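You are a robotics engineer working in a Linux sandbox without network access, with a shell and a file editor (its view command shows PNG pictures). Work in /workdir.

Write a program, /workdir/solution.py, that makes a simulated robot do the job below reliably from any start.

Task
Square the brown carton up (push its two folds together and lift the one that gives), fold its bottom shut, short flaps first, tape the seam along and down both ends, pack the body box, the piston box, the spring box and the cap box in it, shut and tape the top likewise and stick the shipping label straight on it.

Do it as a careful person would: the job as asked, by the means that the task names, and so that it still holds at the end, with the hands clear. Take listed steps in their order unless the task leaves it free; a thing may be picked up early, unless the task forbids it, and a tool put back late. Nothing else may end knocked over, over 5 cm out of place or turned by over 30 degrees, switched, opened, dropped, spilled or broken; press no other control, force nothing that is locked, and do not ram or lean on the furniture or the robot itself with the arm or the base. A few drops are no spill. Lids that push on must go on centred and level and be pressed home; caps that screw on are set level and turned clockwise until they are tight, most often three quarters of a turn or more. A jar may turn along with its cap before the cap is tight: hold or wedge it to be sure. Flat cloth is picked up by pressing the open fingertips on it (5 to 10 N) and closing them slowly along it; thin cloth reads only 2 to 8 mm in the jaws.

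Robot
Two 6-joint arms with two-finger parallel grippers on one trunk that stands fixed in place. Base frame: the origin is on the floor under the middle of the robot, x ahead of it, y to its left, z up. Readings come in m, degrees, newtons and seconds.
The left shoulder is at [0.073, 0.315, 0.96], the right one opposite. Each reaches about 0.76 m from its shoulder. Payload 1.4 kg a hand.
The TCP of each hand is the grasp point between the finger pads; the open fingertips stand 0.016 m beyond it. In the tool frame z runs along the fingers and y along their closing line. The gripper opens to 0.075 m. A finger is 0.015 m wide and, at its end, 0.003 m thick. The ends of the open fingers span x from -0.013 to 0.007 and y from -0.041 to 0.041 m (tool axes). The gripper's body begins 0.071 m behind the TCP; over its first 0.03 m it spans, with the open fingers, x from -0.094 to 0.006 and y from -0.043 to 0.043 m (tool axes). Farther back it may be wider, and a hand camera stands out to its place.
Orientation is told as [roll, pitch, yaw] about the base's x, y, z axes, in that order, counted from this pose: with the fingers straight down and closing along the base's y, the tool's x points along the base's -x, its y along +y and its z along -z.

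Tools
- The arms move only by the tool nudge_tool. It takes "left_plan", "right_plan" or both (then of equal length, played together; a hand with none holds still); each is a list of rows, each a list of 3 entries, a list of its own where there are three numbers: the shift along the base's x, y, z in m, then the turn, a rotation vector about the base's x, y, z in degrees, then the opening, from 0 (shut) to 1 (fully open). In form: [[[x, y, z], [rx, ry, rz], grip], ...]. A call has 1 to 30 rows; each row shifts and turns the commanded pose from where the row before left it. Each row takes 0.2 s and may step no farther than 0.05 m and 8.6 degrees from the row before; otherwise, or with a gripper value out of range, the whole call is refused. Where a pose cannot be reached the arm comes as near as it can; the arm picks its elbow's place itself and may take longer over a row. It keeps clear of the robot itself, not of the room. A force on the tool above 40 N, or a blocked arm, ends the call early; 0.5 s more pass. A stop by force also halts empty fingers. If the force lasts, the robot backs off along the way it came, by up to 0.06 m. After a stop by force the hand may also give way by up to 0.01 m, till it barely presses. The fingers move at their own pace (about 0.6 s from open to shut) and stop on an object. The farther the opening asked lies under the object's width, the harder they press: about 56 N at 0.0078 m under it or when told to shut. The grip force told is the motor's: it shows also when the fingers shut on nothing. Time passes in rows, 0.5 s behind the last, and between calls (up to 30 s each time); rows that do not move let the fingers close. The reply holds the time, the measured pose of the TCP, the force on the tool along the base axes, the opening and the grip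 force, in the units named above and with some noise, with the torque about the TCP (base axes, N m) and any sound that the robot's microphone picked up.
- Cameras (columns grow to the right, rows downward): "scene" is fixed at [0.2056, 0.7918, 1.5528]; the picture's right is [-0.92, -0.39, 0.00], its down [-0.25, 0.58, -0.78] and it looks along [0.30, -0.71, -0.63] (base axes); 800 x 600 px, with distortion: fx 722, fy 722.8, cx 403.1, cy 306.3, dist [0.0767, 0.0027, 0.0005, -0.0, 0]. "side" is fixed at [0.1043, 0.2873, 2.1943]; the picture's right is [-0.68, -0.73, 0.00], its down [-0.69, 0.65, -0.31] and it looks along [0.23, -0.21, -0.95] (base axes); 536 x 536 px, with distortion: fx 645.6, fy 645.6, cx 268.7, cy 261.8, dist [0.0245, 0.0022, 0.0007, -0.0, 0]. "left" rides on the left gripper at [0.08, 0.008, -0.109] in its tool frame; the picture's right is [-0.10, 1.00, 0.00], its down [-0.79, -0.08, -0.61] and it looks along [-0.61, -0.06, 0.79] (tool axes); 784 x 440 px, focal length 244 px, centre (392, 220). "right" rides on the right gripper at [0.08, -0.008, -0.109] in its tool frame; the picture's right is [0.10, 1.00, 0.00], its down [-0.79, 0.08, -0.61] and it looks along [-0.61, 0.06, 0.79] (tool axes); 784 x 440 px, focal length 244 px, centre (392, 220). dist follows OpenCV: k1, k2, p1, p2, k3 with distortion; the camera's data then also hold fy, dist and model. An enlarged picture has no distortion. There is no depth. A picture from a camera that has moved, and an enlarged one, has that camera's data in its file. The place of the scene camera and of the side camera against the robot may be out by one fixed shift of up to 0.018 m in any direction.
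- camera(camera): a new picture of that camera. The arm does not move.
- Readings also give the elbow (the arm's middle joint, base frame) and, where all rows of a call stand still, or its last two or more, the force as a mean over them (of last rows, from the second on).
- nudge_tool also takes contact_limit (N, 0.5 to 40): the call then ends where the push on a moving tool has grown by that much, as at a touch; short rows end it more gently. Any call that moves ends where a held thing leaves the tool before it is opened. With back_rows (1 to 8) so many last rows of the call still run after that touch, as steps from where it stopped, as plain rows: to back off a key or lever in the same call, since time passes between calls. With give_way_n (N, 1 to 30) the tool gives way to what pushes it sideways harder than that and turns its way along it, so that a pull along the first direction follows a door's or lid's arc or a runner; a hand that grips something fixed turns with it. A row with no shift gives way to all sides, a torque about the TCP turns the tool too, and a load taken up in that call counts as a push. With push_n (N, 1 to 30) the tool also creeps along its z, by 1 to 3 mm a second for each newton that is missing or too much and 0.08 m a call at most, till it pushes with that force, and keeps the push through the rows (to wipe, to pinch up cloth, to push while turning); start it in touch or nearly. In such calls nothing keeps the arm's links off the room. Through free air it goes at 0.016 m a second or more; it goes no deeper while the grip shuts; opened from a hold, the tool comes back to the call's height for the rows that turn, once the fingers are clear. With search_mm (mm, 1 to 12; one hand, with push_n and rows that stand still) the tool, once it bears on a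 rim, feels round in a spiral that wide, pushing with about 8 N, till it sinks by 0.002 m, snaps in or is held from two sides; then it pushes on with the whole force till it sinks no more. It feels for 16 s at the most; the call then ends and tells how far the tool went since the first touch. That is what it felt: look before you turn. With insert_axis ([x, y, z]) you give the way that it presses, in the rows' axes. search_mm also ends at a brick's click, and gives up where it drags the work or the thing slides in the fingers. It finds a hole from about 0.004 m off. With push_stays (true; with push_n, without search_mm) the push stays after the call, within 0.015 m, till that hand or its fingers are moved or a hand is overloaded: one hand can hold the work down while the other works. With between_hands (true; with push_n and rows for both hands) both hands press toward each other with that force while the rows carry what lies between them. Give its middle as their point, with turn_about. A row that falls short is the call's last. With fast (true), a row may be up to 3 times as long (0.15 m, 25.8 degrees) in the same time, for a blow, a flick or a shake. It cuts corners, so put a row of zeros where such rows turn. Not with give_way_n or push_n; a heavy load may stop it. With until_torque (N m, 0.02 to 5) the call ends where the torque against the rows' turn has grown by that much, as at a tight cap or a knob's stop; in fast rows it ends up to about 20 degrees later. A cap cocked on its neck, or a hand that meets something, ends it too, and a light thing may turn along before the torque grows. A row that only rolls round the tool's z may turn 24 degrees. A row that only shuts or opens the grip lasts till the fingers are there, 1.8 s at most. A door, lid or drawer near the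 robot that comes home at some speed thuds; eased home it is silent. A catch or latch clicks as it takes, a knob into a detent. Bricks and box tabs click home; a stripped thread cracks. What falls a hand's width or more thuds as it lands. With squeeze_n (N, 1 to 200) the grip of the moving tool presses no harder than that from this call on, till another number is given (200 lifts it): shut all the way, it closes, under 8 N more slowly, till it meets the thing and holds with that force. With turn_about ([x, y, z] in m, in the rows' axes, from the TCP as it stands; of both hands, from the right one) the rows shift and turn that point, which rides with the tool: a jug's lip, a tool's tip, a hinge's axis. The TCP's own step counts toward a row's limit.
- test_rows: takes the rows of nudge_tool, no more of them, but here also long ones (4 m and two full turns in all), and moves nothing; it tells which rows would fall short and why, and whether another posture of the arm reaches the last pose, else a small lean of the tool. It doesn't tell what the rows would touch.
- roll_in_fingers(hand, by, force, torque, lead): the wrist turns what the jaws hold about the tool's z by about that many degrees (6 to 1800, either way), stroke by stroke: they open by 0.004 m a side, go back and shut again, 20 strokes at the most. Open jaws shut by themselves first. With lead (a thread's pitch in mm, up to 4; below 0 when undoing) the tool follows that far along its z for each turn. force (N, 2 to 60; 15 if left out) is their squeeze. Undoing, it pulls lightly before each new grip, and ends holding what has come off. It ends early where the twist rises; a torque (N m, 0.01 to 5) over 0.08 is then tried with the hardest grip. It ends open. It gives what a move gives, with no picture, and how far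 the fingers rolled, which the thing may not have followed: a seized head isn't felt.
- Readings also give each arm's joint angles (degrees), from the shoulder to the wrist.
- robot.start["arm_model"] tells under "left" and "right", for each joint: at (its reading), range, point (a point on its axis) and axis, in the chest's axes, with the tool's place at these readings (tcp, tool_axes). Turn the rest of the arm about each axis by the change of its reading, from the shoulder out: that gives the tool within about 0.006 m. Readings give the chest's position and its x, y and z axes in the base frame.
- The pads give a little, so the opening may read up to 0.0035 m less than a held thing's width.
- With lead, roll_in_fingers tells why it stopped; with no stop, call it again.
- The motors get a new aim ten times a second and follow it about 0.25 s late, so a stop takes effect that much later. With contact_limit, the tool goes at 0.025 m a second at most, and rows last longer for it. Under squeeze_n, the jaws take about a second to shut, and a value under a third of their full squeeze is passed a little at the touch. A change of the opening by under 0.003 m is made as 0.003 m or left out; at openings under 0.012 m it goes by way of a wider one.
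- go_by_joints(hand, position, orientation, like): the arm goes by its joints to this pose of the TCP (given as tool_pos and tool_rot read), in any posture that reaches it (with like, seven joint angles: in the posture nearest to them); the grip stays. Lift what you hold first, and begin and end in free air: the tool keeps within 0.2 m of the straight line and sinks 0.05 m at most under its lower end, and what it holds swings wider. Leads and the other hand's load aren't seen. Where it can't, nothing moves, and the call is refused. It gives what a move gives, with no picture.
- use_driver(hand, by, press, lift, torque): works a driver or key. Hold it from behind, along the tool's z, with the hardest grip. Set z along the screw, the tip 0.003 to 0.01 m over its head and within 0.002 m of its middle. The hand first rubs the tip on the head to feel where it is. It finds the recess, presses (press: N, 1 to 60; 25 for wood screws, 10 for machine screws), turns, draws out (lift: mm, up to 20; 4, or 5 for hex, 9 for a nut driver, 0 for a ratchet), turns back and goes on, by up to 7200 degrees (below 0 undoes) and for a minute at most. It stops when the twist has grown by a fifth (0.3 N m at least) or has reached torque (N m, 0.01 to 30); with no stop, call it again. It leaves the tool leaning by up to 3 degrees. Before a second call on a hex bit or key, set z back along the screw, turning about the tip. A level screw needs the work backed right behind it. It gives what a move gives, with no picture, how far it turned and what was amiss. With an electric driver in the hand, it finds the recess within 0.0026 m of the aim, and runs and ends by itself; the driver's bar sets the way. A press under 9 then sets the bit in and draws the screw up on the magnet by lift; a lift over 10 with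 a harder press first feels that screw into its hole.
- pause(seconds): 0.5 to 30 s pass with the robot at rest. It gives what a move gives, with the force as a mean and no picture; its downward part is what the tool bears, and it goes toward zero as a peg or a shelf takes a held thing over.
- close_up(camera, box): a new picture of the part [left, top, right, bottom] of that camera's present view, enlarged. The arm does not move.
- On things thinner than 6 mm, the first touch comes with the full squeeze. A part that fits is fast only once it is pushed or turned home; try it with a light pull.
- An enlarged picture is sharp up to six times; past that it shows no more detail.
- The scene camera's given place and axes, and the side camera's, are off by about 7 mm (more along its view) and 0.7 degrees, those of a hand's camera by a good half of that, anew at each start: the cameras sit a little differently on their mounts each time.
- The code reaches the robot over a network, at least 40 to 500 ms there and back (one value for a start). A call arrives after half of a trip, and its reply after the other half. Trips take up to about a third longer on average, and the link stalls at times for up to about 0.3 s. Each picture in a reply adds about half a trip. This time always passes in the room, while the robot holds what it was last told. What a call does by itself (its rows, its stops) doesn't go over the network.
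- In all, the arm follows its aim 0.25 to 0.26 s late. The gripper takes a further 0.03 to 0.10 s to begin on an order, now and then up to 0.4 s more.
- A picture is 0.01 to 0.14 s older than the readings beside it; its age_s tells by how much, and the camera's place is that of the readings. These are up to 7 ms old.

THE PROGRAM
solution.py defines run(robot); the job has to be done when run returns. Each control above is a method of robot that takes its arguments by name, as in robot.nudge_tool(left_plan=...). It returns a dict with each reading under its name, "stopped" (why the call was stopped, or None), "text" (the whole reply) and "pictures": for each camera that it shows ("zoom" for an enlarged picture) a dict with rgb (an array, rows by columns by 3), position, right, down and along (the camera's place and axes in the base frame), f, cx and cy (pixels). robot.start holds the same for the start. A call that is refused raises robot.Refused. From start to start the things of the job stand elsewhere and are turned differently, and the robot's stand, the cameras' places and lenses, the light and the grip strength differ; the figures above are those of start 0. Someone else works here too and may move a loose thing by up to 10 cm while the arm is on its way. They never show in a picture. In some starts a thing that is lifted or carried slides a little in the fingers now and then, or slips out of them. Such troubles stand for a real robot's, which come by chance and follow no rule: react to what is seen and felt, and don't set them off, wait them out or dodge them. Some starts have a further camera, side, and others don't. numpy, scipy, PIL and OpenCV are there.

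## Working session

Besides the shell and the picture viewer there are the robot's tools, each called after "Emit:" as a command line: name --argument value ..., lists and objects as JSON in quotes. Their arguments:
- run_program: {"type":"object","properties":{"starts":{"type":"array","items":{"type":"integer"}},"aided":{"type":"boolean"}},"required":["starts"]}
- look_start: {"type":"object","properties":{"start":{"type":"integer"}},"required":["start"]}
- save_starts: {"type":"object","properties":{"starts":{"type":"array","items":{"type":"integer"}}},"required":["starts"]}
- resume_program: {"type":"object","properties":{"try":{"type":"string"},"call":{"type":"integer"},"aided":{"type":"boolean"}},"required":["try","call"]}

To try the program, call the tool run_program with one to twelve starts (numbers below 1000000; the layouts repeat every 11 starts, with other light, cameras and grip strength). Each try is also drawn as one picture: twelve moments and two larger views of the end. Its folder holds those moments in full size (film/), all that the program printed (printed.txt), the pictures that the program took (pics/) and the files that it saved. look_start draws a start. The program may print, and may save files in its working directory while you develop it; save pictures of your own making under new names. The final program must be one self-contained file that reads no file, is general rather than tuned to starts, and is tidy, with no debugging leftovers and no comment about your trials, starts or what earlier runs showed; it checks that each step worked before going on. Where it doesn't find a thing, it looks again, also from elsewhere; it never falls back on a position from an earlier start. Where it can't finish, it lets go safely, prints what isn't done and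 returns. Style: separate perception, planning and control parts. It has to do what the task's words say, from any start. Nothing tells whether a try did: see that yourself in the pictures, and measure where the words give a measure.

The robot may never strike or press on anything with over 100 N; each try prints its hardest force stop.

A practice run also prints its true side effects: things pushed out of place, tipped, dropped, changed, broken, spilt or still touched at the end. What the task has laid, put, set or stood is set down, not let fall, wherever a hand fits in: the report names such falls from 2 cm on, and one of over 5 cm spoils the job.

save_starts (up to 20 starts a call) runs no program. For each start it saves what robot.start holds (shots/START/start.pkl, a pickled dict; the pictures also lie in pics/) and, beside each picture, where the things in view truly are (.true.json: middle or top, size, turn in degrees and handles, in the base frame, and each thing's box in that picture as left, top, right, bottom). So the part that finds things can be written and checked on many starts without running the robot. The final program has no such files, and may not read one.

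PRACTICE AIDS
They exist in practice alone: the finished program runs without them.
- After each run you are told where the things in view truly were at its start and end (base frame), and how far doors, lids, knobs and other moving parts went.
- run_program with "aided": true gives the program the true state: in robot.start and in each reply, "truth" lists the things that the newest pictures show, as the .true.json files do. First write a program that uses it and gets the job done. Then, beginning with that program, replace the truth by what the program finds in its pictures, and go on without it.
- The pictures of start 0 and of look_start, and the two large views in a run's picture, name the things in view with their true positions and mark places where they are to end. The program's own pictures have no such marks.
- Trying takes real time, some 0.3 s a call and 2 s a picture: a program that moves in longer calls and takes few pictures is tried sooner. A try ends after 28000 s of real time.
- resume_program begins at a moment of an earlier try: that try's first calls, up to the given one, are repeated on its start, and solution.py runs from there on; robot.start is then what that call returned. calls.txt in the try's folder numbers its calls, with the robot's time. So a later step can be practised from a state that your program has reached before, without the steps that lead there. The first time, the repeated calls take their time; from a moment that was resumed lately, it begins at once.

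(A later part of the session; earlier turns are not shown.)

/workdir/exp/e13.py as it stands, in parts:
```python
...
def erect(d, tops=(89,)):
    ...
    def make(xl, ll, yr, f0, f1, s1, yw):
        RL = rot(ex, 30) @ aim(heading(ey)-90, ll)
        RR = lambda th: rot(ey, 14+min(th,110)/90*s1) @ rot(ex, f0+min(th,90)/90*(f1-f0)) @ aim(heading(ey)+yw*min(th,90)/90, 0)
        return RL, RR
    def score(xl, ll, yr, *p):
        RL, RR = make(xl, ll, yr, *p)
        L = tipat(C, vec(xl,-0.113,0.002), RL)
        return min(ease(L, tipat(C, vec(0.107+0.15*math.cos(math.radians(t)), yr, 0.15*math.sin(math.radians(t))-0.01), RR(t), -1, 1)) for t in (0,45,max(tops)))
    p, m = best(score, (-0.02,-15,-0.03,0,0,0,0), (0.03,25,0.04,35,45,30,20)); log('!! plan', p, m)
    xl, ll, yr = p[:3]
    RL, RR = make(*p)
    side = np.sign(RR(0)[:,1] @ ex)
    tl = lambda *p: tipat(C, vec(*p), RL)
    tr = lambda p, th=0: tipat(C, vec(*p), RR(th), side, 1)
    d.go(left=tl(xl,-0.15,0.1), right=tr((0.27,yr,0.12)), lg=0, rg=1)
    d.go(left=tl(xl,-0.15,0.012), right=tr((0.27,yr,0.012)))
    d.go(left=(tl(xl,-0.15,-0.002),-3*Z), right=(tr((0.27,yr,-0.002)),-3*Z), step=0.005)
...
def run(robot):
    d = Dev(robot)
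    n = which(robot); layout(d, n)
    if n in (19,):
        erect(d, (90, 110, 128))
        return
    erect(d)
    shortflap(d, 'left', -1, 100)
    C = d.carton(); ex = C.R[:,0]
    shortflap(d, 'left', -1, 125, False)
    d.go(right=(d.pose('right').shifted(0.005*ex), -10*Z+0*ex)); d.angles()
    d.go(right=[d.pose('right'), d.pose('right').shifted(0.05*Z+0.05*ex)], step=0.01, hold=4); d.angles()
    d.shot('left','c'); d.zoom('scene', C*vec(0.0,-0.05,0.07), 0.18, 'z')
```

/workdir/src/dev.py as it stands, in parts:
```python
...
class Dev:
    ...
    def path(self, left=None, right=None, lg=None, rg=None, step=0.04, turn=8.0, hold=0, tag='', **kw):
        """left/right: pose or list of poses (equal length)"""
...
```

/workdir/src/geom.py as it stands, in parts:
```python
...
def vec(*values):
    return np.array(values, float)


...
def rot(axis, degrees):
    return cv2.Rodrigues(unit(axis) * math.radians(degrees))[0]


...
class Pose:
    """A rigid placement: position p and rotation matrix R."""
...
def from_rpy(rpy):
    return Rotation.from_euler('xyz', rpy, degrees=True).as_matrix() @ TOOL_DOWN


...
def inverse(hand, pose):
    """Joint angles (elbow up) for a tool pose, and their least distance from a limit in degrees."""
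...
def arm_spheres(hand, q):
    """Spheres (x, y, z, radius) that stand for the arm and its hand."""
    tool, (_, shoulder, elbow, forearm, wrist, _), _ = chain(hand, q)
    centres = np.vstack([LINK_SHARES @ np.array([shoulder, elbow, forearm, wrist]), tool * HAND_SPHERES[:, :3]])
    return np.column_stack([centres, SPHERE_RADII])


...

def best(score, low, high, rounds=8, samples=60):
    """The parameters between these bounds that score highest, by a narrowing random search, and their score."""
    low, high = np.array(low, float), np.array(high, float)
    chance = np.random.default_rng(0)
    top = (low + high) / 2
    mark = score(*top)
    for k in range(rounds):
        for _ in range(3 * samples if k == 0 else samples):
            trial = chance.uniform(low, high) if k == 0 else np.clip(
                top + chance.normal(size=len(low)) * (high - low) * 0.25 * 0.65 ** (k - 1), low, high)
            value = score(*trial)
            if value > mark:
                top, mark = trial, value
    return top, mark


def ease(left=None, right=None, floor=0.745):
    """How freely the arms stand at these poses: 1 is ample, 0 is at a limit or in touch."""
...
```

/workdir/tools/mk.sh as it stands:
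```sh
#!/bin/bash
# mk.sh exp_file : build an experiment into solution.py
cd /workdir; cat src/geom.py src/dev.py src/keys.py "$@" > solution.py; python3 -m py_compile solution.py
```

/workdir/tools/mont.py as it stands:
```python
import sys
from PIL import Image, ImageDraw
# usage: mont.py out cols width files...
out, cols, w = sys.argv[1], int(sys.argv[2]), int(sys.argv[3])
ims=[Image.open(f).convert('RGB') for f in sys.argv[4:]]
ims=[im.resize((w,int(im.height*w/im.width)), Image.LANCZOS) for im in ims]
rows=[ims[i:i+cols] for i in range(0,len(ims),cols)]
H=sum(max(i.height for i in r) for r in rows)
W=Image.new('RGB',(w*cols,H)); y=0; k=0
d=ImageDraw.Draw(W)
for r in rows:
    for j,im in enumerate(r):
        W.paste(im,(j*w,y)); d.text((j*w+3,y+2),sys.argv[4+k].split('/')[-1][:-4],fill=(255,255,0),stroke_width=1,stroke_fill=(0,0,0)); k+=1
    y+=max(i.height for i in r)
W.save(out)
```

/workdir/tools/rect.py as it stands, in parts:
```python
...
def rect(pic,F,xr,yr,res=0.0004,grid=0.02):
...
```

Emit:
run_program --starts '[8,19,6]' --aided true

```text
start 8: the program ran to its end; ended at 58 s after 26 calls; force stops 0; side effects: none; picture: runs/018_start8/film.png
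truly, at the start (base frame, m): brown carton middle [0.455, 0.102, 0.742], turned -72.0 degrees; body box middle [0.437, 0.387, 0.762], turned -88.0 degrees; brown carton inside top [0.415, 0.089, 0.818], turned -72.0 degrees; piston box middle [0.437, 0.299, 0.762], turned -93.0 degrees; spring box middle [0.559, 0.387, 0.762], turned -91.0 degrees; cap box middle [0.559, 0.299, 0.762], turned -87.0 degrees; shipping label middle [0.434, -0.424, 0.815], turned -98.0 degrees; brown carton back bottom flap middle [0.418, -0.067, 0.751], turned to 0.0 degrees (shut 90.0, open 0.0); brown carton front bottom flap middle [0.373, 0.076, 0.742], turned to 0.0 degrees (shut 90.0, open 0.0); brown carton left bottom flap middle [0.368, 0.105, 0.748], turned to 0.0 degrees (shut 90.0, open 0.0); brown carton back wall middle [0.5, -0.041, 0.751], turned to 178.0 degrees (shut 90.0, open 0.0); brown carton left wall middle [0.446, 0.13, 0.748], turned to 2.0 degrees (shut 90.0, open 0.0); red tape gun middle [0.522, -0.212, 0.769], turned 10.0 degrees; brown carton back top flap middle [0.583, -0.015, 0.751], turned to 0.0 degrees (shut 90.0, open 0.0); brown carton front top flap middle [0.538, 0.128, 0.742], turned to 0.0 degrees (shut 90.0, open 0.0); brown carton left top flap middle [0.525, 0.155, 0.748], turned to 0.0 degrees (shut 90.0, open 0.0)
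truly, at the end (base frame, m): brown carton middle [0.453, 0.105, 0.742], turned -72.0 degrees; body box middle [0.437, 0.387, 0.762], turned -88.0 degrees; brown carton inside top [0.413, 0.092, 0.818], turned -72.0 degrees; piston box middle [0.437, 0.299, 0.762], turned -93.0 degrees; spring box middle [0.559, 0.387, 0.762], turned -91.0 degrees; cap box middle [0.559, 0.299, 0.762], turned -87.0 degrees; shipping label middle [0.434, -0.424, 0.815], turned -98.0 degrees; brown carton back bottom flap middle [0.418, -0.065, 0.751], turned to 0.0 degrees (shut 90.0, open 0.0); brown carton right bottom flap middle [0.431, -0.092, 0.744], turned to -0.0 degrees (shut 90.0, open 0.0); brown carton back wall middle [0.5, -0.038, 0.751], turned to 178.0 degrees (shut 90.0, open 0.0); brown carton left bottom flap middle [0.366, 0.108, 0.748], turned to 0.0 degrees (shut 90.0, open 0.0); brown carton back top flap middle [0.582, -0.011, 0.751], turned to 0.0 degrees (shut 90.0, open 0.0); brown carton front bottom flap middle [0.371, 0.078, 0.742], turned to 0.0 degrees (shut 90.0, open 0.0); red tape gun middle [0.52, -0.205, 0.769], turned 6.0 degrees; brown carton left wall middle [0.444, 0.133, 0.748], turned to 2.0 degrees (shut 90.0, open 0.0); brown carton front top flap middle [0.535, 0.132, 0.742], turned to 0.0 degrees (shut 90.0, open 0.0)
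truly, parts that move: brown carton back bottom flap turns from 90 (shut) to 0 (open) degrees: 0 at the start, 0 to 0 on the way, 0 at the end; brown carton front bottom flap turns from 90 (shut) to 0 (open) degrees: 0 at the start, 0 to 0 on the way, 0 at the end; brown carton left bottom flap turns from 90 (shut) to 0 (open) degrees: 0 at the start, 0 to 0 on the way, 0 at the end; brown carton back wall turns from 90 (shut) to 0 (open) degrees: 178 at the start, 178 to 178 on the way, 178 at the end; brown carton left wall turns from 90 (shut) to 0 (open) degrees: 2 at the start, 2 to 2 on the way, 2 at the end; brown carton back top flap turns from 90 (shut) to 0 (open) degrees: 0 at the start, 0 to 0 on the way, 0 at the end; brown carton front top flap turns from 90 (shut) to 0 (open) degrees: 0 at the start, 0 to 0 on the way, 0 at the end; brown carton left top flap turns from 90 (shut) to 0 (open) degrees: 0 at the start, 0 to 0 on the way, 0 at the end

start 19: the program ran to its end; ended at 47 s after 13 calls; force stops 0; side effects: tape gun is still touched; picture: runs/018_start19/film.png
truly, at the start (base frame, m): brown carton middle [0.455, 0.102, 0.742], turned -72.0 degrees; body box middle [0.437, 0.387, 0.762], turned -88.0 degrees; brown carton inside top [0.415, 0.089, 0.818], turned -72.0 degrees; piston box middle [0.437, 0.299, 0.762], turned -93.0 degrees; spring box middle [0.559, 0.387, 0.762], turned -91.0 degrees; cap box middle [0.559, 0.299, 0.762], turned -87.0 degrees; shipping label middle [0.435, -0.424, 0.815], turned -98.0 degrees; brown carton back bottom flap middle [0.418, -0.067, 0.751], turned to 0.0 degrees (shut 90.0, open 0.0); brown carton front bottom flap middle [0.373, 0.076, 0.742], turned to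 0.0 degrees (shut 90.0, open 0.0); brown carton left bottom flap middle [0.368, 0.106, 0.748], turned to 0.0 degrees (shut 90.0, open 0.0); grey goods tray middle [0.498, 0.343, 0.745], turned -90.0 degrees; brown carton left wall middle [0.446, 0.13, 0.748], turned to 2.0 degrees (shut 90.0, open 0.0); brown carton back wall middle [0.501, -0.041, 0.751], turned to 178.0 degrees (shut 90.0, open 0.0); brown carton left top flap middle [0.525, 0.155, 0.748], turned to 0.0 degrees (shut 90.0, open 0.0); brown carton front top flap middle [0.538, 0.128, 0.742], turned to 0.0 degrees (shut 90.0, open 0.0); brown carton back top flap middle [0.583, -0.015, 0.751], turned to 0.0 degrees (shut 90.0, open 0.0)
truly, at the end (base frame, m): brown carton middle [0.453, 0.105, 0.742], turned -72.0 degrees; body box middle [0.437, 0.387, 0.762], turned -88.0 degrees; brown carton inside top [0.413, 0.092, 0.818], turned -72.0 degrees; piston box middle [0.437, 0.299, 0.762], turned -93.0 degrees; spring box middle [0.559, 0.387, 0.762], turned -91.0 degrees; cap box middle [0.559, 0.299, 0.762], turned -87.0 degrees; shipping label middle [0.435, -0.424, 0.815], turned -98.0 degrees; brown carton back wall middle [0.5, -0.037, 0.751], turned to 178.0 degrees (shut 90.0, open 0.0); brown carton left bottom flap middle [0.365, 0.108, 0.748], turned to 0.0 degrees (shut 90.0, open 0.0); red tape gun middle [0.524, -0.204, 0.769], turned 7.0 degrees; brown carton right bottom flap middle [0.432, -0.092, 0.744], turned to -0.0 degrees (shut 90.0, open 0.0); brown carton front bottom flap middle [0.371, 0.078, 0.742], turned to 0.0 degrees (shut 90.0, open 0.0); brown carton back top flap middle [0.582, -0.01, 0.751], turned to 0.0 degrees (shut 90.0, open 0.0); brown carton back bottom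 flap middle [0.419, -0.064, 0.751], turned to 0.0 degrees (shut 90.0, open 0.0); brown carton left wall middle [0.444, 0.134, 0.748], turned to 2.0 degrees (shut 90.0, open 0.0); brown carton front top flap middle [0.535, 0.133, 0.742], turned to 0.0 degrees (shut 90.0, open 0.0)
truly, parts that move: brown carton back bottom flap turns from 90 (shut) to 0 (open) degrees: 0 at the start, 0 to 0 on the way, 0 at the end; brown carton front bottom flap turns from 90 (shut) to 0 (open) degrees: 0 at the start, 0 to 0 on the way, 0 at the end; brown carton left bottom flap turns from 90 (shut) to 0 (open) degrees: 0 at the start, 0 to 0 on the way, 0 at the end; brown carton left wall turns from 90 (shut) to 0 (open) degrees: 2 at the start, 2 to 2 on the way, 2 at the end; brown carton back wall turns from 90 (shut) to 0 (open) degrees: 178 at the start, 178 to 178 on the way, 178 at the end; brown carton left top flap turns from 90 (shut) to 0 (open) degrees: 0 at the start, 0 to 0 on the way, 0 at the end; brown carton front top flap turns from 90 (shut) to 0 (open) degrees: 0 at the start, 0 to 0 on the way, 0 at the end; brown carton back top flap turns from 90 (shut) to 0 (open) degrees: 0 at the start, 0 to 0 on the way, 0 at the end

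start 6: the program ran to its end; ended at 57 s after 26 calls; force stops 0; side effects: none; picture: runs/018_start6/film.png
truly, at the start (base frame, m): brown carton middle [0.403, 0.165, 0.742], turned -90.0 degrees; body box middle [0.337, 0.437, 0.762], turned -88.0 degrees; brown carton inside top [0.361, 0.165, 0.818], turned -90.0 degrees; piston box middle [0.337, 0.349, 0.762], turned -93.0 degrees; spring box middle [0.459, 0.437, 0.762], turned -91.0 degrees; cap box middle [0.459, 0.349, 0.762], turned -87.0 degrees; shipping label middle [0.377, -0.33, 0.815], turned -90.0 degrees; brown carton back bottom flap middle [0.317, 0.015, 0.751], turned to 0.0 degrees (shut 90.0, open 0.0); brown carton back wall middle [0.403, 0.015, 0.751], turned to 178.0 degrees (shut 90.0, open 0.0); brown carton front bottom flap middle [0.317, 0.165, 0.742], turned to 0.0 degrees (shut 90.0, open 0.0); brown carton left bottom flap middle [0.321, 0.195, 0.748], turned to 0.0 degrees (shut 90.0, open 0.0); grey goods tray middle [0.398, 0.393, 0.745], turned -90.0 degrees; brown carton left wall middle [0.403, 0.195, 0.748], turned to 2.0 degrees (shut 90.0, open 0.0); brown carton back top flap middle [0.49, 0.015, 0.751], turned to 0.0 degrees (shut 90.0, open 0.0); brown carton front top flap middle [0.49, 0.165, 0.742], turned to 0.0 degrees (shut 90.0, open 0.0); brown carton left top flap middle [0.486, 0.195, 0.748], turned to 0.0 degrees (shut 90.0, open 0.0)
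truly, at the end (base frame, m): brown carton middle [0.403, 0.165, 0.742], turned -90.0 degrees; body box middle [0.337, 0.437, 0.762], turned -88.0 degrees; brown carton inside top [0.361, 0.165, 0.818], turned -90.0 degrees; piston box middle [0.337, 0.349, 0.762], turned -93.0 degrees; spring box middle [0.459, 0.437, 0.762], turned -91.0 degrees; cap box middle [0.459, 0.349, 0.762], turned -87.0 degrees; shipping label middle [0.377, -0.33, 0.815], turned -90.0 degrees; brown carton left bottom flap middle [0.321, 0.195, 0.748], turned to 0.0 degrees (shut 90.0, open 0.0); brown carton front bottom flap middle [0.317, 0.165, 0.742], turned to 0.0 degrees (shut 90.0, open 0.0); brown carton left wall middle [0.403, 0.195, 0.748], turned to 2.0 degrees (shut 90.0, open 0.0); grey goods tray middle [0.398, 0.393, 0.745], turned -90.0 degrees; brown carton back wall middle [0.403, 0.015, 0.751], turned to 178.0 degrees (shut 90.0, open 0.0); brown carton back bottom flap middle [0.317, 0.015, 0.751], turned to 0.0 degrees (shut 90.0, open 0.0); brown carton left top flap middle [0.486, 0.195, 0.748], turned to 0.0 degrees (shut 90.0, open 0.0); brown carton back top flap middle [0.49, 0.015, 0.751], turned to 0.0 degrees (shut 90.0, open 0.0); brown carton front top flap middle [0.49, 0.165, 0.742], turned to 0.0 degrees (shut 90.0, open 0.0)
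truly, parts that move: brown carton back bottom flap turns from 90 (shut) to 0 (open) degrees: 0 at the start, 0 to 0 on the way, 0 at the end; brown carton back wall turns from 90 (shut) to 0 (open) degrees: 178 at the start, 178 to 178 on the way, 178 at the end; brown carton front bottom flap turns from 90 (shut) to 0 (open) degrees: 0 at the start, 0 to 0 on the way, 0 at the end; brown carton left bottom flap turns from 90 (shut) to 0 (open) degrees: 0 at the start, 0 to 0 on the way, 0 at the end; brown carton left wall turns from 90 (shut) to 0 (open) degrees: 2 at the start, 2 to 2 on the way, 2 at the end; brown carton back top flap turns from 90 (shut) to 0 (open) degrees: 0 at the start, 0 to 0 on the way, 0 at the end; brown carton front top flap turns from 90 (shut) to 0 (open) degrees: 0 at the start, 0 to 0 on the way, 0 at the end; brown carton left top flap turns from 90 (shut) to 0 (open) degrees: 0 at the start, 0 to 0 on the way, 0 at the end
```

```bash
cd /workdir; head -16 runs/018_start6/log.txt | cut -c1-150; head -14 runs/018_start8/log.txt | cut -c1-150; python3 tools/mont.py tmp/m.png 2 600 runs/018_start6/film/0[23]* runs/018_start8/film/0[23]*
```

```text
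began 11:35:05
!! plan [ 0.0137 -0.9415  0.0213  2.0319  5.2891 25.0924 16.2138] 1.5451689277667935
1  l 245 153 854 | e -0 2 -2 / 0 1 -0 | F 0 1 1 | w0
1  r 423 -73 886 | e -1 -1 -0 / 0 0 -0 | F -3 -2 1 | w75
    None ["left hand out of reach, approached as far as the arm can: row 3 (row 3: the arm would meet the robot's body; short by 0.021 m and 0.0 degre
2  l 244 152 811 | e -1 1 43 / 0 0 -0 | F 0 1 0 | w0
2  r 422 -74 804 | e -1 -1 26 / 0 0 0 | F 0 0 0 | w75
    None ["left hand out of reach, approached as far as the arm can: row 1 (row 1: the arm would meet the robot's body; short by 0.007 m and 1.0 degre
3  l 244 152 811 | e -1 1 57 / 0 0 -0 | F 0 -1 0 | w0
3  r 420 -75 796 | e -4 -3 32 / -0 1 0 | F 0 1 0 | w75
4  l 287 151 876 | e 5 -0 59 / 0 -2 -0 | F -1 1 1 | w0
5 push l 262 162 905 | e -25 12 29 / 2 8 -0 | F -1 -1 -2 | w0
       kb=0 fb=0 lb=0 kt=0 ft=0 lt=0 kw=178 lw=2 | [0.403, 0.165, 0.742] -90.0 0
6  r 427 -27 809 | e 3 32 44 / 7 -1 1 | F -2 -0 0 | w75
7  r 427 -16 885 | e 7 30 55 / 7 -2 1 | F -0 -0 -1 | w75
       kb=0 fb=0 lb=0 kt=0 ft=0 lt=0 kw=178 lw=2 | [0.403, 0.165, 0.742] -90.0 0
began 11:35:05
!! plan [-0.0113 11.072  -0.0014 11.6455 11.0211 20.136  20.    ] 1.633888621986812
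1  l 300 68 853 | e -1 1 -2 / 0 -0 0 | F -1 1 0 | w0
1  r 524 -125 886 | e -0 -0 -1 / -0 0 0 | F -4 0 0 | w75
2  l 300 67 767 | e -1 0 -1 / 0 -0 0 | F -0 -0 1 | w0
2  r 522 -119 816 | e -2 6 38 / 1 0 0 | F -1 0 17 | w75
3  l 293 73 746 | e -7 6 -7 / 1 1 -0 | F 1 -1 1 | w0
3  r 521 -120 814 | e -3 5 50 / 1 -0 0 | F -5 -0 22 | w75
4  l 314 74 747 | e -22 -5 -6 / 0 4 -2 | F -11 -1 8 | w0
5 push l 278 96 718 | e -36 23 -28 / 2 10 0 | F 0 -0 1 | w0
       kb=0 fb=0 lb=0 kt=0 ft=0 lt=0 kw=178 lw=2 | [0.455, 0.102, 0.742] -72.0 0
6  r 520 -112 816 | e 0 1 52 / 1 -0 -1 | F -1 -7 18 | w75
7  r 501 -75 837 | e -10 25 9 / 5 2 2 | F -1 0 -0 | w75
       kb=0 fb=0 lb=0 kt=0 ft=0 lt=0 kw=178 lw=2 | [0.453, 0.105, 0.742] -72.0 0
```

View /workdir/tmp/m.png

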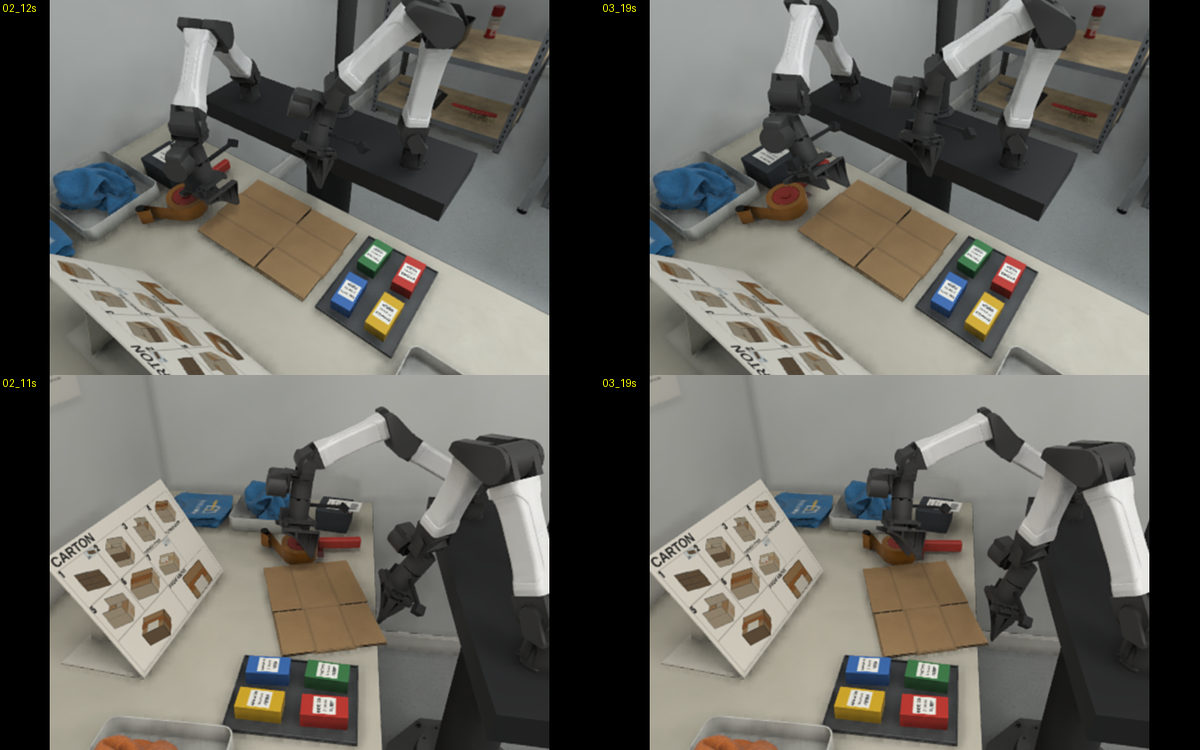

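```bash
cd /workdir; cat tools/rect.py; python3 - <<'E'
import json,glob,pickle
for n in range(11):
    T={}
    for k in (n,n+11):
        for f in glob.glob(f'/workdir/shots/{k}/pics/*.true.json'):
            for t in json.load(open(f))['things']: T[t['name']]=t
    print(n,[ (k,t['centre'],t.get('size'),t.get('yaw')) for k,t in T.items() if 'carton' not in k and 'box' not in k and k not in('shipping label','red tape gun','grey goods tray')], 'side' in pickle.load(open(f'/workdir/shots/{n}/start.pkl','rb'))['pictures'])
print([k for k in range(20) if 'side' in pickle.load(open(f'/workdir/shots/{k}/start.pkl','rb'))['pictures']])
E
```

```text
import sys,json,pickle; sys.path.insert(0,'/workdir/src')
from geom import *
def loadpic(f):
    import os
    rgb=cv2.imread(f)[:,:,::-1]
    if os.path.exists(f[:-4]+'.pkl'): pic=pickle.load(open(f[:-4]+'.pkl','rb'))['pic']
    else: pic=json.load(open(f[:-4]+'.json'))
    pic={k:(np.array(v) if isinstance(v,list) else v) for k,v in pic.items()}; pic['rgb']=rgb
    return pic
def proj(pic,pts):
    d=np.asarray(pts)-pic['position']; z=d@pic['along']
    x=(d@pic['right'])/z; y=(d@pic['down'])/z
    k=1
    if 'dist' in pic:
        r2=x*x+y*y; k=1+pic['dist'][0]*r2+pic['dist'][1]*r2*r2
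    return np.stack([pic['cx']+pic['f']*x*k, pic['cy']+pic.get('fy',pic['f'])*y*k],-1)
def rect(pic,F,xr,yr,res=0.0004,grid=0.02):
    xs=np.arange(xr[0],xr[1],res); ys=np.arange(yr[1],yr[0],-res)
    P=np.stack(list(np.meshgrid(xs,ys))+[np.zeros((len(ys),len(xs)))],-1)
    uv=proj(pic,F*P).astype(np.float32)
    im=cv2.remap(np.ascontiguousarray(pic['rgb']),uv[...,0],uv[...,1],cv2.INTER_LINEAR)
    if grid:
        for x in np.arange(math.ceil(xr[0]/grid)*grid,xr[1],grid):
            for y in np.arange(math.ceil(yr[0]/grid)*grid,yr[1],grid):
                cv2.drawMarker(im,(int((x-xr[0])/res),int((yr[1]-y)/res)),(0,255,255) if abs(x)>1e-6 and abs(y)>1e-6 else (0,0,255),cv2.MARKER_CROSS,5)
    return im
0 [] True
1 [] True
2 [('label feeder', [0.357, -0.383, 0.777], [0.12, 0.118, 0.075], -80.0), ('blue t-shirt', [0.602, -0.469, 0.78], None, None)] True
3 [('label feeder', [0.448, -0.34, 0.777], [0.12, 0.118, 0.075], -97.0), ('blue t-shirt', [0.652, -0.419, 0.78], None, None)] True
4 [] True
5 [] True
6 [('label feeder', [0.403, -0.33, 0.777], [0.12, 0.118, 0.075], -90.0), ('blue t-shirt', [0.602, -0.419, 0.78], None, None), ('shirt basket', [0.6, -0.415, 0.765], [0.27, 0.225, 0.05], -90.0)] True
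7 [] True
8 [] True
9 [] True
10 [] True
[0, 1, 2, 3, 4, 5, 6, 7, 8, 9, 10, 11, 12, 13, 14, 15, 16, 17, 18, 19]
```

```bash
cd /workdir; python3 - <<'E'
import sys; sys.path.insert(0,'tools')
from rect import *
ims=[]
for n in range(11):
    pic=pickle.load(open(f'shots/{n}/start.pkl','rb'))['pictures']['side']
    F=Pose((0,0,0.74),rot(Z,-90))
    im=rect(pic,F,(-0.6,0.6),(0.1,0.95),0.0028,0.1)
    cv2.putText(im,str(n),(5,25),0,0.9,(255,0,0),2); ims.append(im)
ims.append(ims[0]*0)
cv2.imwrite('tmp/m.png',np.vstack([np.hstack(ims[i:i+3]) for i in range(0,12,3)])[:,:,::-1])
E
```

```text
(no output)
```

View /workdir/tmp/m.png

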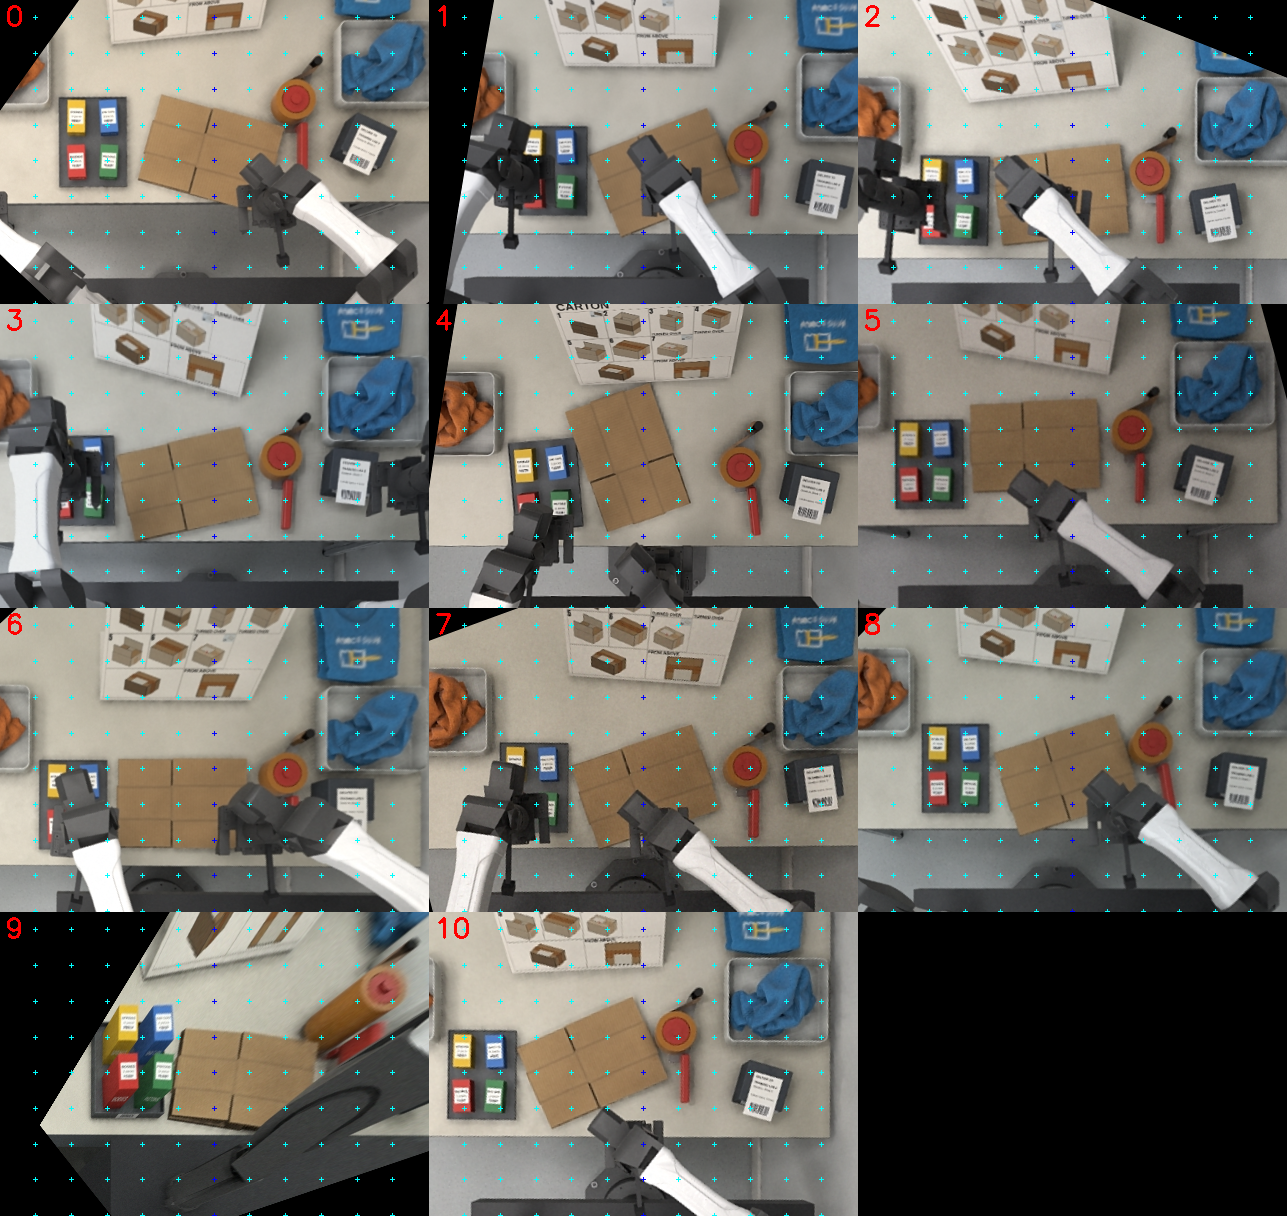

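```bash
cd /workdir
python3 - <<'E'
import sys,pickle; sys.path.insert(0,'/workdir/src')
from geom import *
np.set_printoptions(precision=3,suppress=True)
H=pickle.load(open('/workdir/runs/018_start6/hist.pkl','rb'))
r=H[1]['r']; S=arm_spheres('left',inverse('left',Pose(r['left_tool_pos'],from_rpy(r['left_tool_rot'])))[0])
print(S[9:])
E
grep -h "body" runs/018_start6/log.txt | cut -c1-260 | head -3
```

```text
[[0.142 0.144 1.059 0.044]
 [0.154 0.121 1.026 0.044]
 [0.158 0.113 0.99  0.044]
 [0.162 0.105 0.954 0.044]
 [0.246 0.149 0.807 0.01 ]
 [0.235 0.14  0.826 0.018]
 [0.222 0.127 0.849 0.03 ]
 [0.219 0.131 0.895 0.03 ]
 [0.184 0.131 0.875 0.03 ]
 [0.219 0.083 0.894 0.03 ]
 [0.185 0.083 0.874 0.03 ]
 [0.183 0.106 0.918 0.04 ]
 [0.163 0.105 0.953 0.045]
 [0.177 0.165 0.928 0.015]
 [0.181 0.2   0.923 0.015]
 [0.185 0.24  0.917 0.028]]
    None ["left hand out of reach, approached as far as the arm can: row 3 (row 3: the arm would meet the robot's body; short by 0.021 m and 0.0 degrees)"]
    None ["left hand out of reach, approached as far as the arm can: row 1 (row 1: the arm would meet the robot's body; short by 0.007 m and 1.0 degrees)"]
```

```bash
cd /workdir; python3 - <<'E'
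s=open('src/geom.py').read()
s=s.replace('''def best(score''','''def box_gap(spheres, frame, half):
    """Least gap between the spheres and a box with this middle and these half sizes."""
    over = np.abs((spheres[:, :3] - frame.p) @ frame.R) - half
    outside = np.linalg.norm(np.maximum(over, 0), axis=1) + np.minimum(over.max(axis=1), 0)
    return np.min(outside - spheres[:, 3])


TRUNK = (Pose((0.0, 0, 0.70)), vec(0.13, 0.44, 0.225))


def best(score''')
s=s.replace("""/ 0.03]
    if len""","""/ 0.03,
                      (box_gap(spheres[-1][7:], *TRUNK) - 0.005) / 0.03]
    if len""")
open('src/geom.py','w').write(s)
s=open('exp/e13.py').read()
s=s.replace("(-0.02,-15,-0.03,0,0,0,0), (0.03,25,0.04,35,45,30,20)","(0.0,-10,-0.035,0,0,0,0), (0.03,10,-0.02,35,45,30,20)").replace("if n in (19,)","if n in (16,)").replace("(90, 110, 128)","(90, 108, 125)")
open('exp/e13.py','w').write(s)
E
tools/mk.sh exp/e13.py; for n in 5 16; do python3 tools/dry.py $n; done
```

```text
!! plan [ 0.0127 10.     -0.0259 28.3857 11.5574 30.      6.2693] 1.3303902895886746
start 5 calls 26 t 51
!! plan [ 0.0001 10.     -0.0326 12.7849  9.9344 30.      2.722 ] 0.06663516674604103
start 16 calls 13 t 46
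```

Emit:
run_program --starts '[5,16]' --aided true

```text
start 5: the program ran to its end; ended at 54 s after 26 calls; force stops 0; side effects: none; picture: runs/019_start5/film.png
truly, at the start (base frame, m): brown carton middle [0.545, 0.173, 0.742], turned -88.0 degrees; body box middle [0.437, 0.437, 0.762], turned -88.0 degrees; brown carton inside top [0.503, 0.172, 0.818], turned -88.0 degrees; piston box middle [0.437, 0.349, 0.762], turned -93.0 degrees; spring box middle [0.559, 0.437, 0.762], turned -91.0 degrees; cap box middle [0.559, 0.349, 0.762], turned -87.0 degrees; shipping label middle [0.433, -0.351, 0.815], turned -106.0 degrees; brown carton back bottom flap middle [0.464, 0.021, 0.751], turned to 0.0 degrees (shut 90.0, open 0.0); brown carton right bottom flap middle [0.468, -0.009, 0.744], turned to -0.0 degrees (shut 90.0, open 0.0); brown carton front bottom flap middle [0.459, 0.171, 0.742], turned to 0.0 degrees (shut 90.0, open 0.0); brown carton left bottom flap middle [0.462, 0.201, 0.748], turned to 0.0 degrees (shut 90.0, open 0.0); brown carton back wall middle [0.55, 0.023, 0.751], turned to 178.0 degrees (shut 90.0, open 0.0); brown carton left wall middle [0.544, 0.203, 0.748], turned to 2.0 degrees (shut 90.0, open 0.0); red tape gun middle [0.538, -0.175, 0.769], turned -2.0 degrees; grey goods tray middle [0.498, 0.393, 0.745], turned -90.0 degrees; brown carton back top flap middle [0.636, 0.026, 0.751], turned to 0.0 degrees (shut 90.0, open 0.0)
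truly, at the end (base frame, m): brown carton middle [0.547, 0.202, 0.742], turned -91.0 degrees; body box middle [0.435, 0.457, 0.762], turned -87.0 degrees; brown carton inside top [0.505, 0.203, 0.818], turned -91.0 degrees; piston box middle [0.436, 0.37, 0.762], turned -92.0 degrees; spring box middle [0.556, 0.458, 0.762], turned -91.0 degrees; cap box middle [0.557, 0.371, 0.762], turned -87.0 degrees; shipping label middle [0.433, -0.351, 0.815], turned -106.0 degrees; brown carton left bottom flap middle [0.466, 0.243, 0.78], turned to -0.3 degrees (shut 90.0, open 0.0); brown carton right wall middle [0.544, 0.029, 0.776], turned to 27.0 degrees (shut 90.0, open 0.0); brown carton right bottom flap middle [0.462, 0.031, 0.776], turned to -0.0 degrees (shut 90.0, open 0.0); brown carton front bottom flap middle [0.461, 0.204, 0.743], turned to 1.2 degrees (shut 90.0, open 0.0); brown carton back wall middle [0.545, 0.069, 0.814], turned to 153.0 degrees (shut 90.0, open 0.0); brown carton back bottom flap middle [0.458, 0.07, 0.813], turned to 0.9 degrees (shut 90.0, open 0.0); brown carton left wall middle [0.548, 0.241, 0.779], turned to 27.0 degrees (shut 90.0, open 0.0); grey goods tray middle [0.496, 0.415, 0.745], turned -89.0 degrees; brown carton right top flap middle [0.626, 0.028, 0.776], turned to -0.0 degrees (shut 90.0, open 0.0)
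truly, parts that move: brown carton back bottom flap turns from 90 (shut) to 0 (open) degrees: 0 at the start, 0 to 1.7 on the way, 0.9 at the end; brown carton right bottom flap turns from 90 (shut) to 0 (open) degrees: -0 at the start, -0 to 0.1 on the way, -0 at the end; brown carton front bottom flap turns from 90 (shut) to 0 (open) degrees: 0 at the start, -0.1 to 3 on the way, 1.2 at the end; brown carton left bottom flap turns from 90 (shut) to 0 (open) degrees: 0 at the start, -0.6 to 13.7 on the way, -0.3 at the end; brown carton back wall turns from 90 (shut) to 0 (open) degrees: 178 at the start, 90.8 to 178 on the way, 153 at the end; brown carton left wall turns from 90 (shut) to 0 (open) degrees: 2 at the start, 2 to 89.2 on the way, 27 at the end; brown carton back top flap turns from 90 (shut) to 0 (open) degrees: 0 at the start, 0 to 0 on the way, 0 at the end; brown carton left top flap turns from 90 (shut) to 0 (open) degrees: 0 at the start, 0 to 1.5 on the way, 1.4 at the end

start 16: the program ran to its end; ended at 48 s after 13 calls; force stops 0; side effects: carton back is still touched; carton front bottom is still touched; picture: runs/019_start16/film.png
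truly, at the start (base frame, m): brown carton middle [0.545, 0.173, 0.742], turned -88.0 degrees; body box middle [0.437, 0.437, 0.762], turned -88.0 degrees; brown carton inside top [0.503, 0.172, 0.818], turned -88.0 degrees; piston box middle [0.437, 0.349, 0.762], turned -93.0 degrees; spring box middle [0.559, 0.437, 0.762], turned -91.0 degrees; cap box middle [0.559, 0.349, 0.762], turned -87.0 degrees; shipping label middle [0.433, -0.351, 0.815], turned -106.0 degrees; brown carton back bottom flap middle [0.464, 0.021, 0.751], turned to 0.0 degrees (shut 90.0, open 0.0); brown carton right bottom flap middle [0.468, -0.009, 0.744], turned to -0.0 degrees (shut 90.0, open 0.0); brown carton front bottom flap middle [0.459, 0.171, 0.742], turned to 0.0 degrees (shut 90.0, open 0.0); brown carton left bottom flap middle [0.462, 0.201, 0.748], turned to 0.0 degrees (shut 90.0, open 0.0); brown carton back wall middle [0.55, 0.023, 0.751], turned to 178.0 degrees (shut 90.0, open 0.0); brown carton left wall middle [0.544, 0.203, 0.748], turned to 2.0 degrees (shut 90.0, open 0.0); red tape gun middle [0.538, -0.175, 0.769], turned -2.0 degrees; grey goods tray middle [0.498, 0.393, 0.745], turned -90.0 degrees; brown carton back top flap middle [0.636, 0.026, 0.751], turned to 0.0 degrees (shut 90.0, open 0.0)
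truly, at the end (base frame, m): brown carton middle [0.551, 0.176, 0.742], turned -88.0 degrees; body box middle [0.437, 0.437, 0.762], turned -88.0 degrees; brown carton inside top [0.509, 0.175, 0.818], turned -88.0 degrees; piston box middle [0.437, 0.349, 0.762], turned -93.0 degrees; spring box middle [0.559, 0.437, 0.762], turned -91.0 degrees; cap box middle [0.559, 0.349, 0.762], turned -87.0 degrees; shipping label middle [0.433, -0.351, 0.815], turned -106.0 degrees; brown carton front bottom flap middle [0.465, 0.173, 0.742], turned to -0.1 degrees (shut 90.0, open 0.0); brown carton left bottom flap middle [0.467, 0.213, 0.781], turned to 0.2 degrees (shut 90.0, open 0.0); brown carton right wall middle [0.556, 0.004, 0.778], turned to 28.2 degrees (shut 90.0, open 0.0); brown carton right bottom flap middle [0.474, 0.002, 0.777], turned to -0.0 degrees (shut 90.0, open 0.0); brown carton back wall middle [0.555, 0.044, 0.817], turned to 151.8 degrees (shut 90.0, open 0.0); brown carton back bottom flap middle [0.469, 0.041, 0.817], turned to 0.0 degrees (shut 90.0, open 0.0); brown carton left wall middle [0.55, 0.216, 0.781], turned to 28.2 degrees (shut 90.0, open 0.0); red tape gun middle [0.538, -0.176, 0.769], turned -2.0 degrees; brown carton right top flap middle [0.638, 0.007, 0.777], turned to -0.0 degrees (shut 90.0, open 0.0)
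truly, parts that move: brown carton back bottom flap turns from 90 (shut) to 0 (open) degrees: 0 at the start, 0 to 0 on the way, 0 at the end; brown carton right bottom flap turns from 90 (shut) to 0 (open) degrees: -0 at the start, -0 to -0 on the way, -0 at the end; brown carton front bottom flap turns from 90 (shut) to 0 (open) degrees: 0 at the start, -0.1 to 0 on the way, -0.1 at the end; brown carton left bottom flap turns from 90 (shut) to 0 (open) degrees: 0 at the start, 0 to 0.2 on the way, 0.2 at the end; brown carton back wall turns from 90 (shut) to 0 (open) degrees: 178 at the start, 46.6 to 178 on the way, 151.8 at the end; brown carton left wall turns from 90 (shut) to 0 (open) degrees: 2 at the start, 2 to 133.4 on the way, 28.2 at the end; brown carton back top flap turns from 90 (shut) to 0 (open) degrees: 0 at the start, 0 to 0 on the way, 0 at the end; brown carton left top flap turns from 90 (shut) to 0 (open) degrees: 0 at the start, 0 to 0 on the way, 0 at the end
```

```bash
cd /workdir; cut -c1-150 runs/019_start5/log.txt | tail -n +7;  cut -c1-150 runs/019_start16/log.txt | tail -n +12; python3 tools/mont.py tmp/m.png 2 600 runs/019_start5/{a0,f*,z}.png
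```

```text
3  l 382 162 756 | e -5 4 2 / 1 1 0 | F -7 0 14 | w0
3  r 512 -69 762 | e -8 -4 -0 / -1 1 0 | F -2 -1 8 | w75
4  l 422 160 760 | e -2 1 -2 / 0 0 0 | F -1 0 1 | w0
5 push l 418 159 756 | e -4 -0 -4 / 0 1 -0 | F -1 -1 16 | w0
       kb=0 rb=-0 fb=-0 lb=0 kt=0 lt=0 kw=178 lw=2 | [0.551, 0.172, 0.742] -89.0 0
6  r 516 -45 765 | e -6 8 2 / 1 1 1 | F -2 -4 4 | w75
7  r 522 -32 833 | e 0 7 4 / 1 -0 0 | F -1 -3 -0 | w75
       kb=0 rb=-0 fb=-0 lb=0 kt=0 lt=0 ft=0 kw=154 lw=26 | [0.551, 0.179, 0.742] -88.0 0
8  r 518 83 918 | e -2 9 8 / 2 -1 1 | F -2 -3 -1 | w75
       kb=0 rb=-0 fb=-0 lb=0 kt=0 lt=0 ft=0 kw=91 lw=89 | [0.551, 0.179, 0.742] -88.0 0
10  r 513 77 884 | e -6 3 -11 / -1 1 0 | F 1 -3 12 | w75
       kb=0 rb=-0 fb=-0 lb=0 kt=0 lt=0 ft=0 kw=95 lw=85 | [0.551, 0.179, 0.742] -88.0 0
11 push l 422 162 760 | e 3 -0 4 / 0 -1 0 | F -4 1 6 | w0
12  l 384 209 786 | e 2 -0 0 / -0 -0 -0 | F 0 -1 -1 | w0
       kb=0 rb=-0 fb=0 lb=0 kt=0 lt=0 ft=0 kw=95 lw=85 | [0.551, 0.179, 0.742] -88.0 0
13  l 434 316 806 | e -3 -0 -1 / 0 0 -0 | F -1 1 0 | w0
14  l 459 275 806 | e 7 21 -1 / 3 -1 3 | F -3 6 2 | w0
       kb=2 rb=-0 fb=0 lb=14 kt=0 lt=0 ft=0 kw=101 lw=79 | [0.553, 0.18, 0.742] -87.0 0
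15  l 504 279 804 | e 12 45 -3 / 7 -1 7 | F -3 7 3 | w0
       kb=2 rb=-0 fb=0 lb=1 kt=0 lt=0 ft=0 kw=104 lw=76 | [0.56, 0.178, 0.742] -89.0 0
16  l 508 280 801 | e 6 45 -6 / 7 -0 7 | F -5 8 2 | w0
       kb=2 rb=-0 fb=0 lb=1 kt=0 lt=0 ft=0 kw=105 lw=75 | [0.562, 0.177, 0.742] -90.0 0
18  l 438 286 808 | e -0 0 1 / -0 -0 -0 | F 1 0 -1 | w0
       kb=2 rb=-0 fb=0 lb=1 kt=0 lt=2 ft=0 kw=114 lw=66 | [0.553, 0.193, 0.742] -87.0 0
19  l 494 273 806 | e 1 26 -1 / 4 0 4 | F -4 4 2 | w0
       kb=2 rb=-0 fb=0 lb=3 kt=0 lt=2 ft=0 kw=128 lw=52 | [0.574, 0.196, 0.742] -92.0 0
20  l 529 274 809 | e 2 18 1 / 2 -0 3 | F -2 1 0 | w0
       kb=2 rb=-0 fb=0 lb=3 kt=0 lt=1 ft=0 kw=128 lw=52 | [0.579, 0.196, 0.742] -93.0 0
22  l 438 298 808 | e 0 -1 0 / -0 0 -0 | F -0 -1 -2 | w0
       kb=2 rb=0 fb=3 lb=0 kt=0 lt=1 ft=0 kw=129 lw=51 | [0.566, 0.203, 0.744] -88.0 3
23  r 504 15 807 | e -13 -29 -48 / -7 5 -2 | F 0 -1 1 | w75
       kb=1 rb=-0 fb=2 lb=-1 kt=0 lt=1 ft=0 kw=165 lw=15 | [0.555, 0.214, 0.752] -91.0 5
24  r 505 -35 853 | e -2 -0 -5 / -0 0 0 | F 2 1 1 | w75
       kb=1 rb=-0 fb=1 lb=-0 kt=0 lt=1 ft=0 kw=153 lw=27 | [0.547, 0.202, 0.742] -91.0 0
6  r 515 -48 767 | e -3 6 3 / 1 1 0 | F -2 -6 3 | w75
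7  r 519 -36 835 | e 2 4 4 / 1 -0 -0 | F -0 -3 -1 | w75
       kb=0 rb=-0 fb=-0 lb=0 kt=0 lt=0 kw=154 lw=26 | [0.551, 0.175, 0.742] -89.0 0
8  r 513 85 917 | e -1 9 7 / 2 -1 1 | F -1 -2 1 | w75
       kb=0 rb=-0 fb=-0 lb=0 kt=0 lt=0 ft=0 kw=88 lw=92 | [0.551, 0.175, 0.742] -88.0 0
9  r 517 -45 820 | e -0 -1 0 / 0 0 -0 | F -0 0 -0 | w75
       kb=0 rb=-0 fb=-0 lb=0 kt=0 lt=0 ft=0 kw=152 lw=28 | [0.551, 0.175, 0.742] -88.0 0
10  r 509 130 910 | e -5 11 6 / 1 -1 1 | F -3 -2 0 | w75
       kb=0 rb=-0 fb=-0 lb=0 kt=0 lt=0 ft=0 kw=67 lw=113 | [0.551, 0.175, 0.742] -88.0 0
11  r 518 -47 821 | e 0 -2 1 / -0 0 0 | F -0 -0 0 | w75
       kb=0 rb=-0 fb=-0 lb=0 kt=0 lt=0 ft=0 kw=152 lw=28 | [0.551, 0.175, 0.742] -88.0 0
   !! arms 12 0.022
12  r 505 168 884 | e -8 9 -1 / 1 -0 1 | F -2 -2 0 | w75
       kb=0 rb=-0 fb=-0 lb=0 kt=0 lt=0 ft=0 kw=47 lw=133 | [0.551, 0.176, 0.742] -88.0 0
   !! arms 13 0.043
13  r 520 -52 821 | e 3 -7 2 / -0 -0 -0 | F -0 0 1 | w75
       kb=0 rb=-0 fb=-0 lb=0 kt=0 lt=0 ft=0 kw=152 lw=28 | [0.551, 0.176, 0.742] -88.0 0
```

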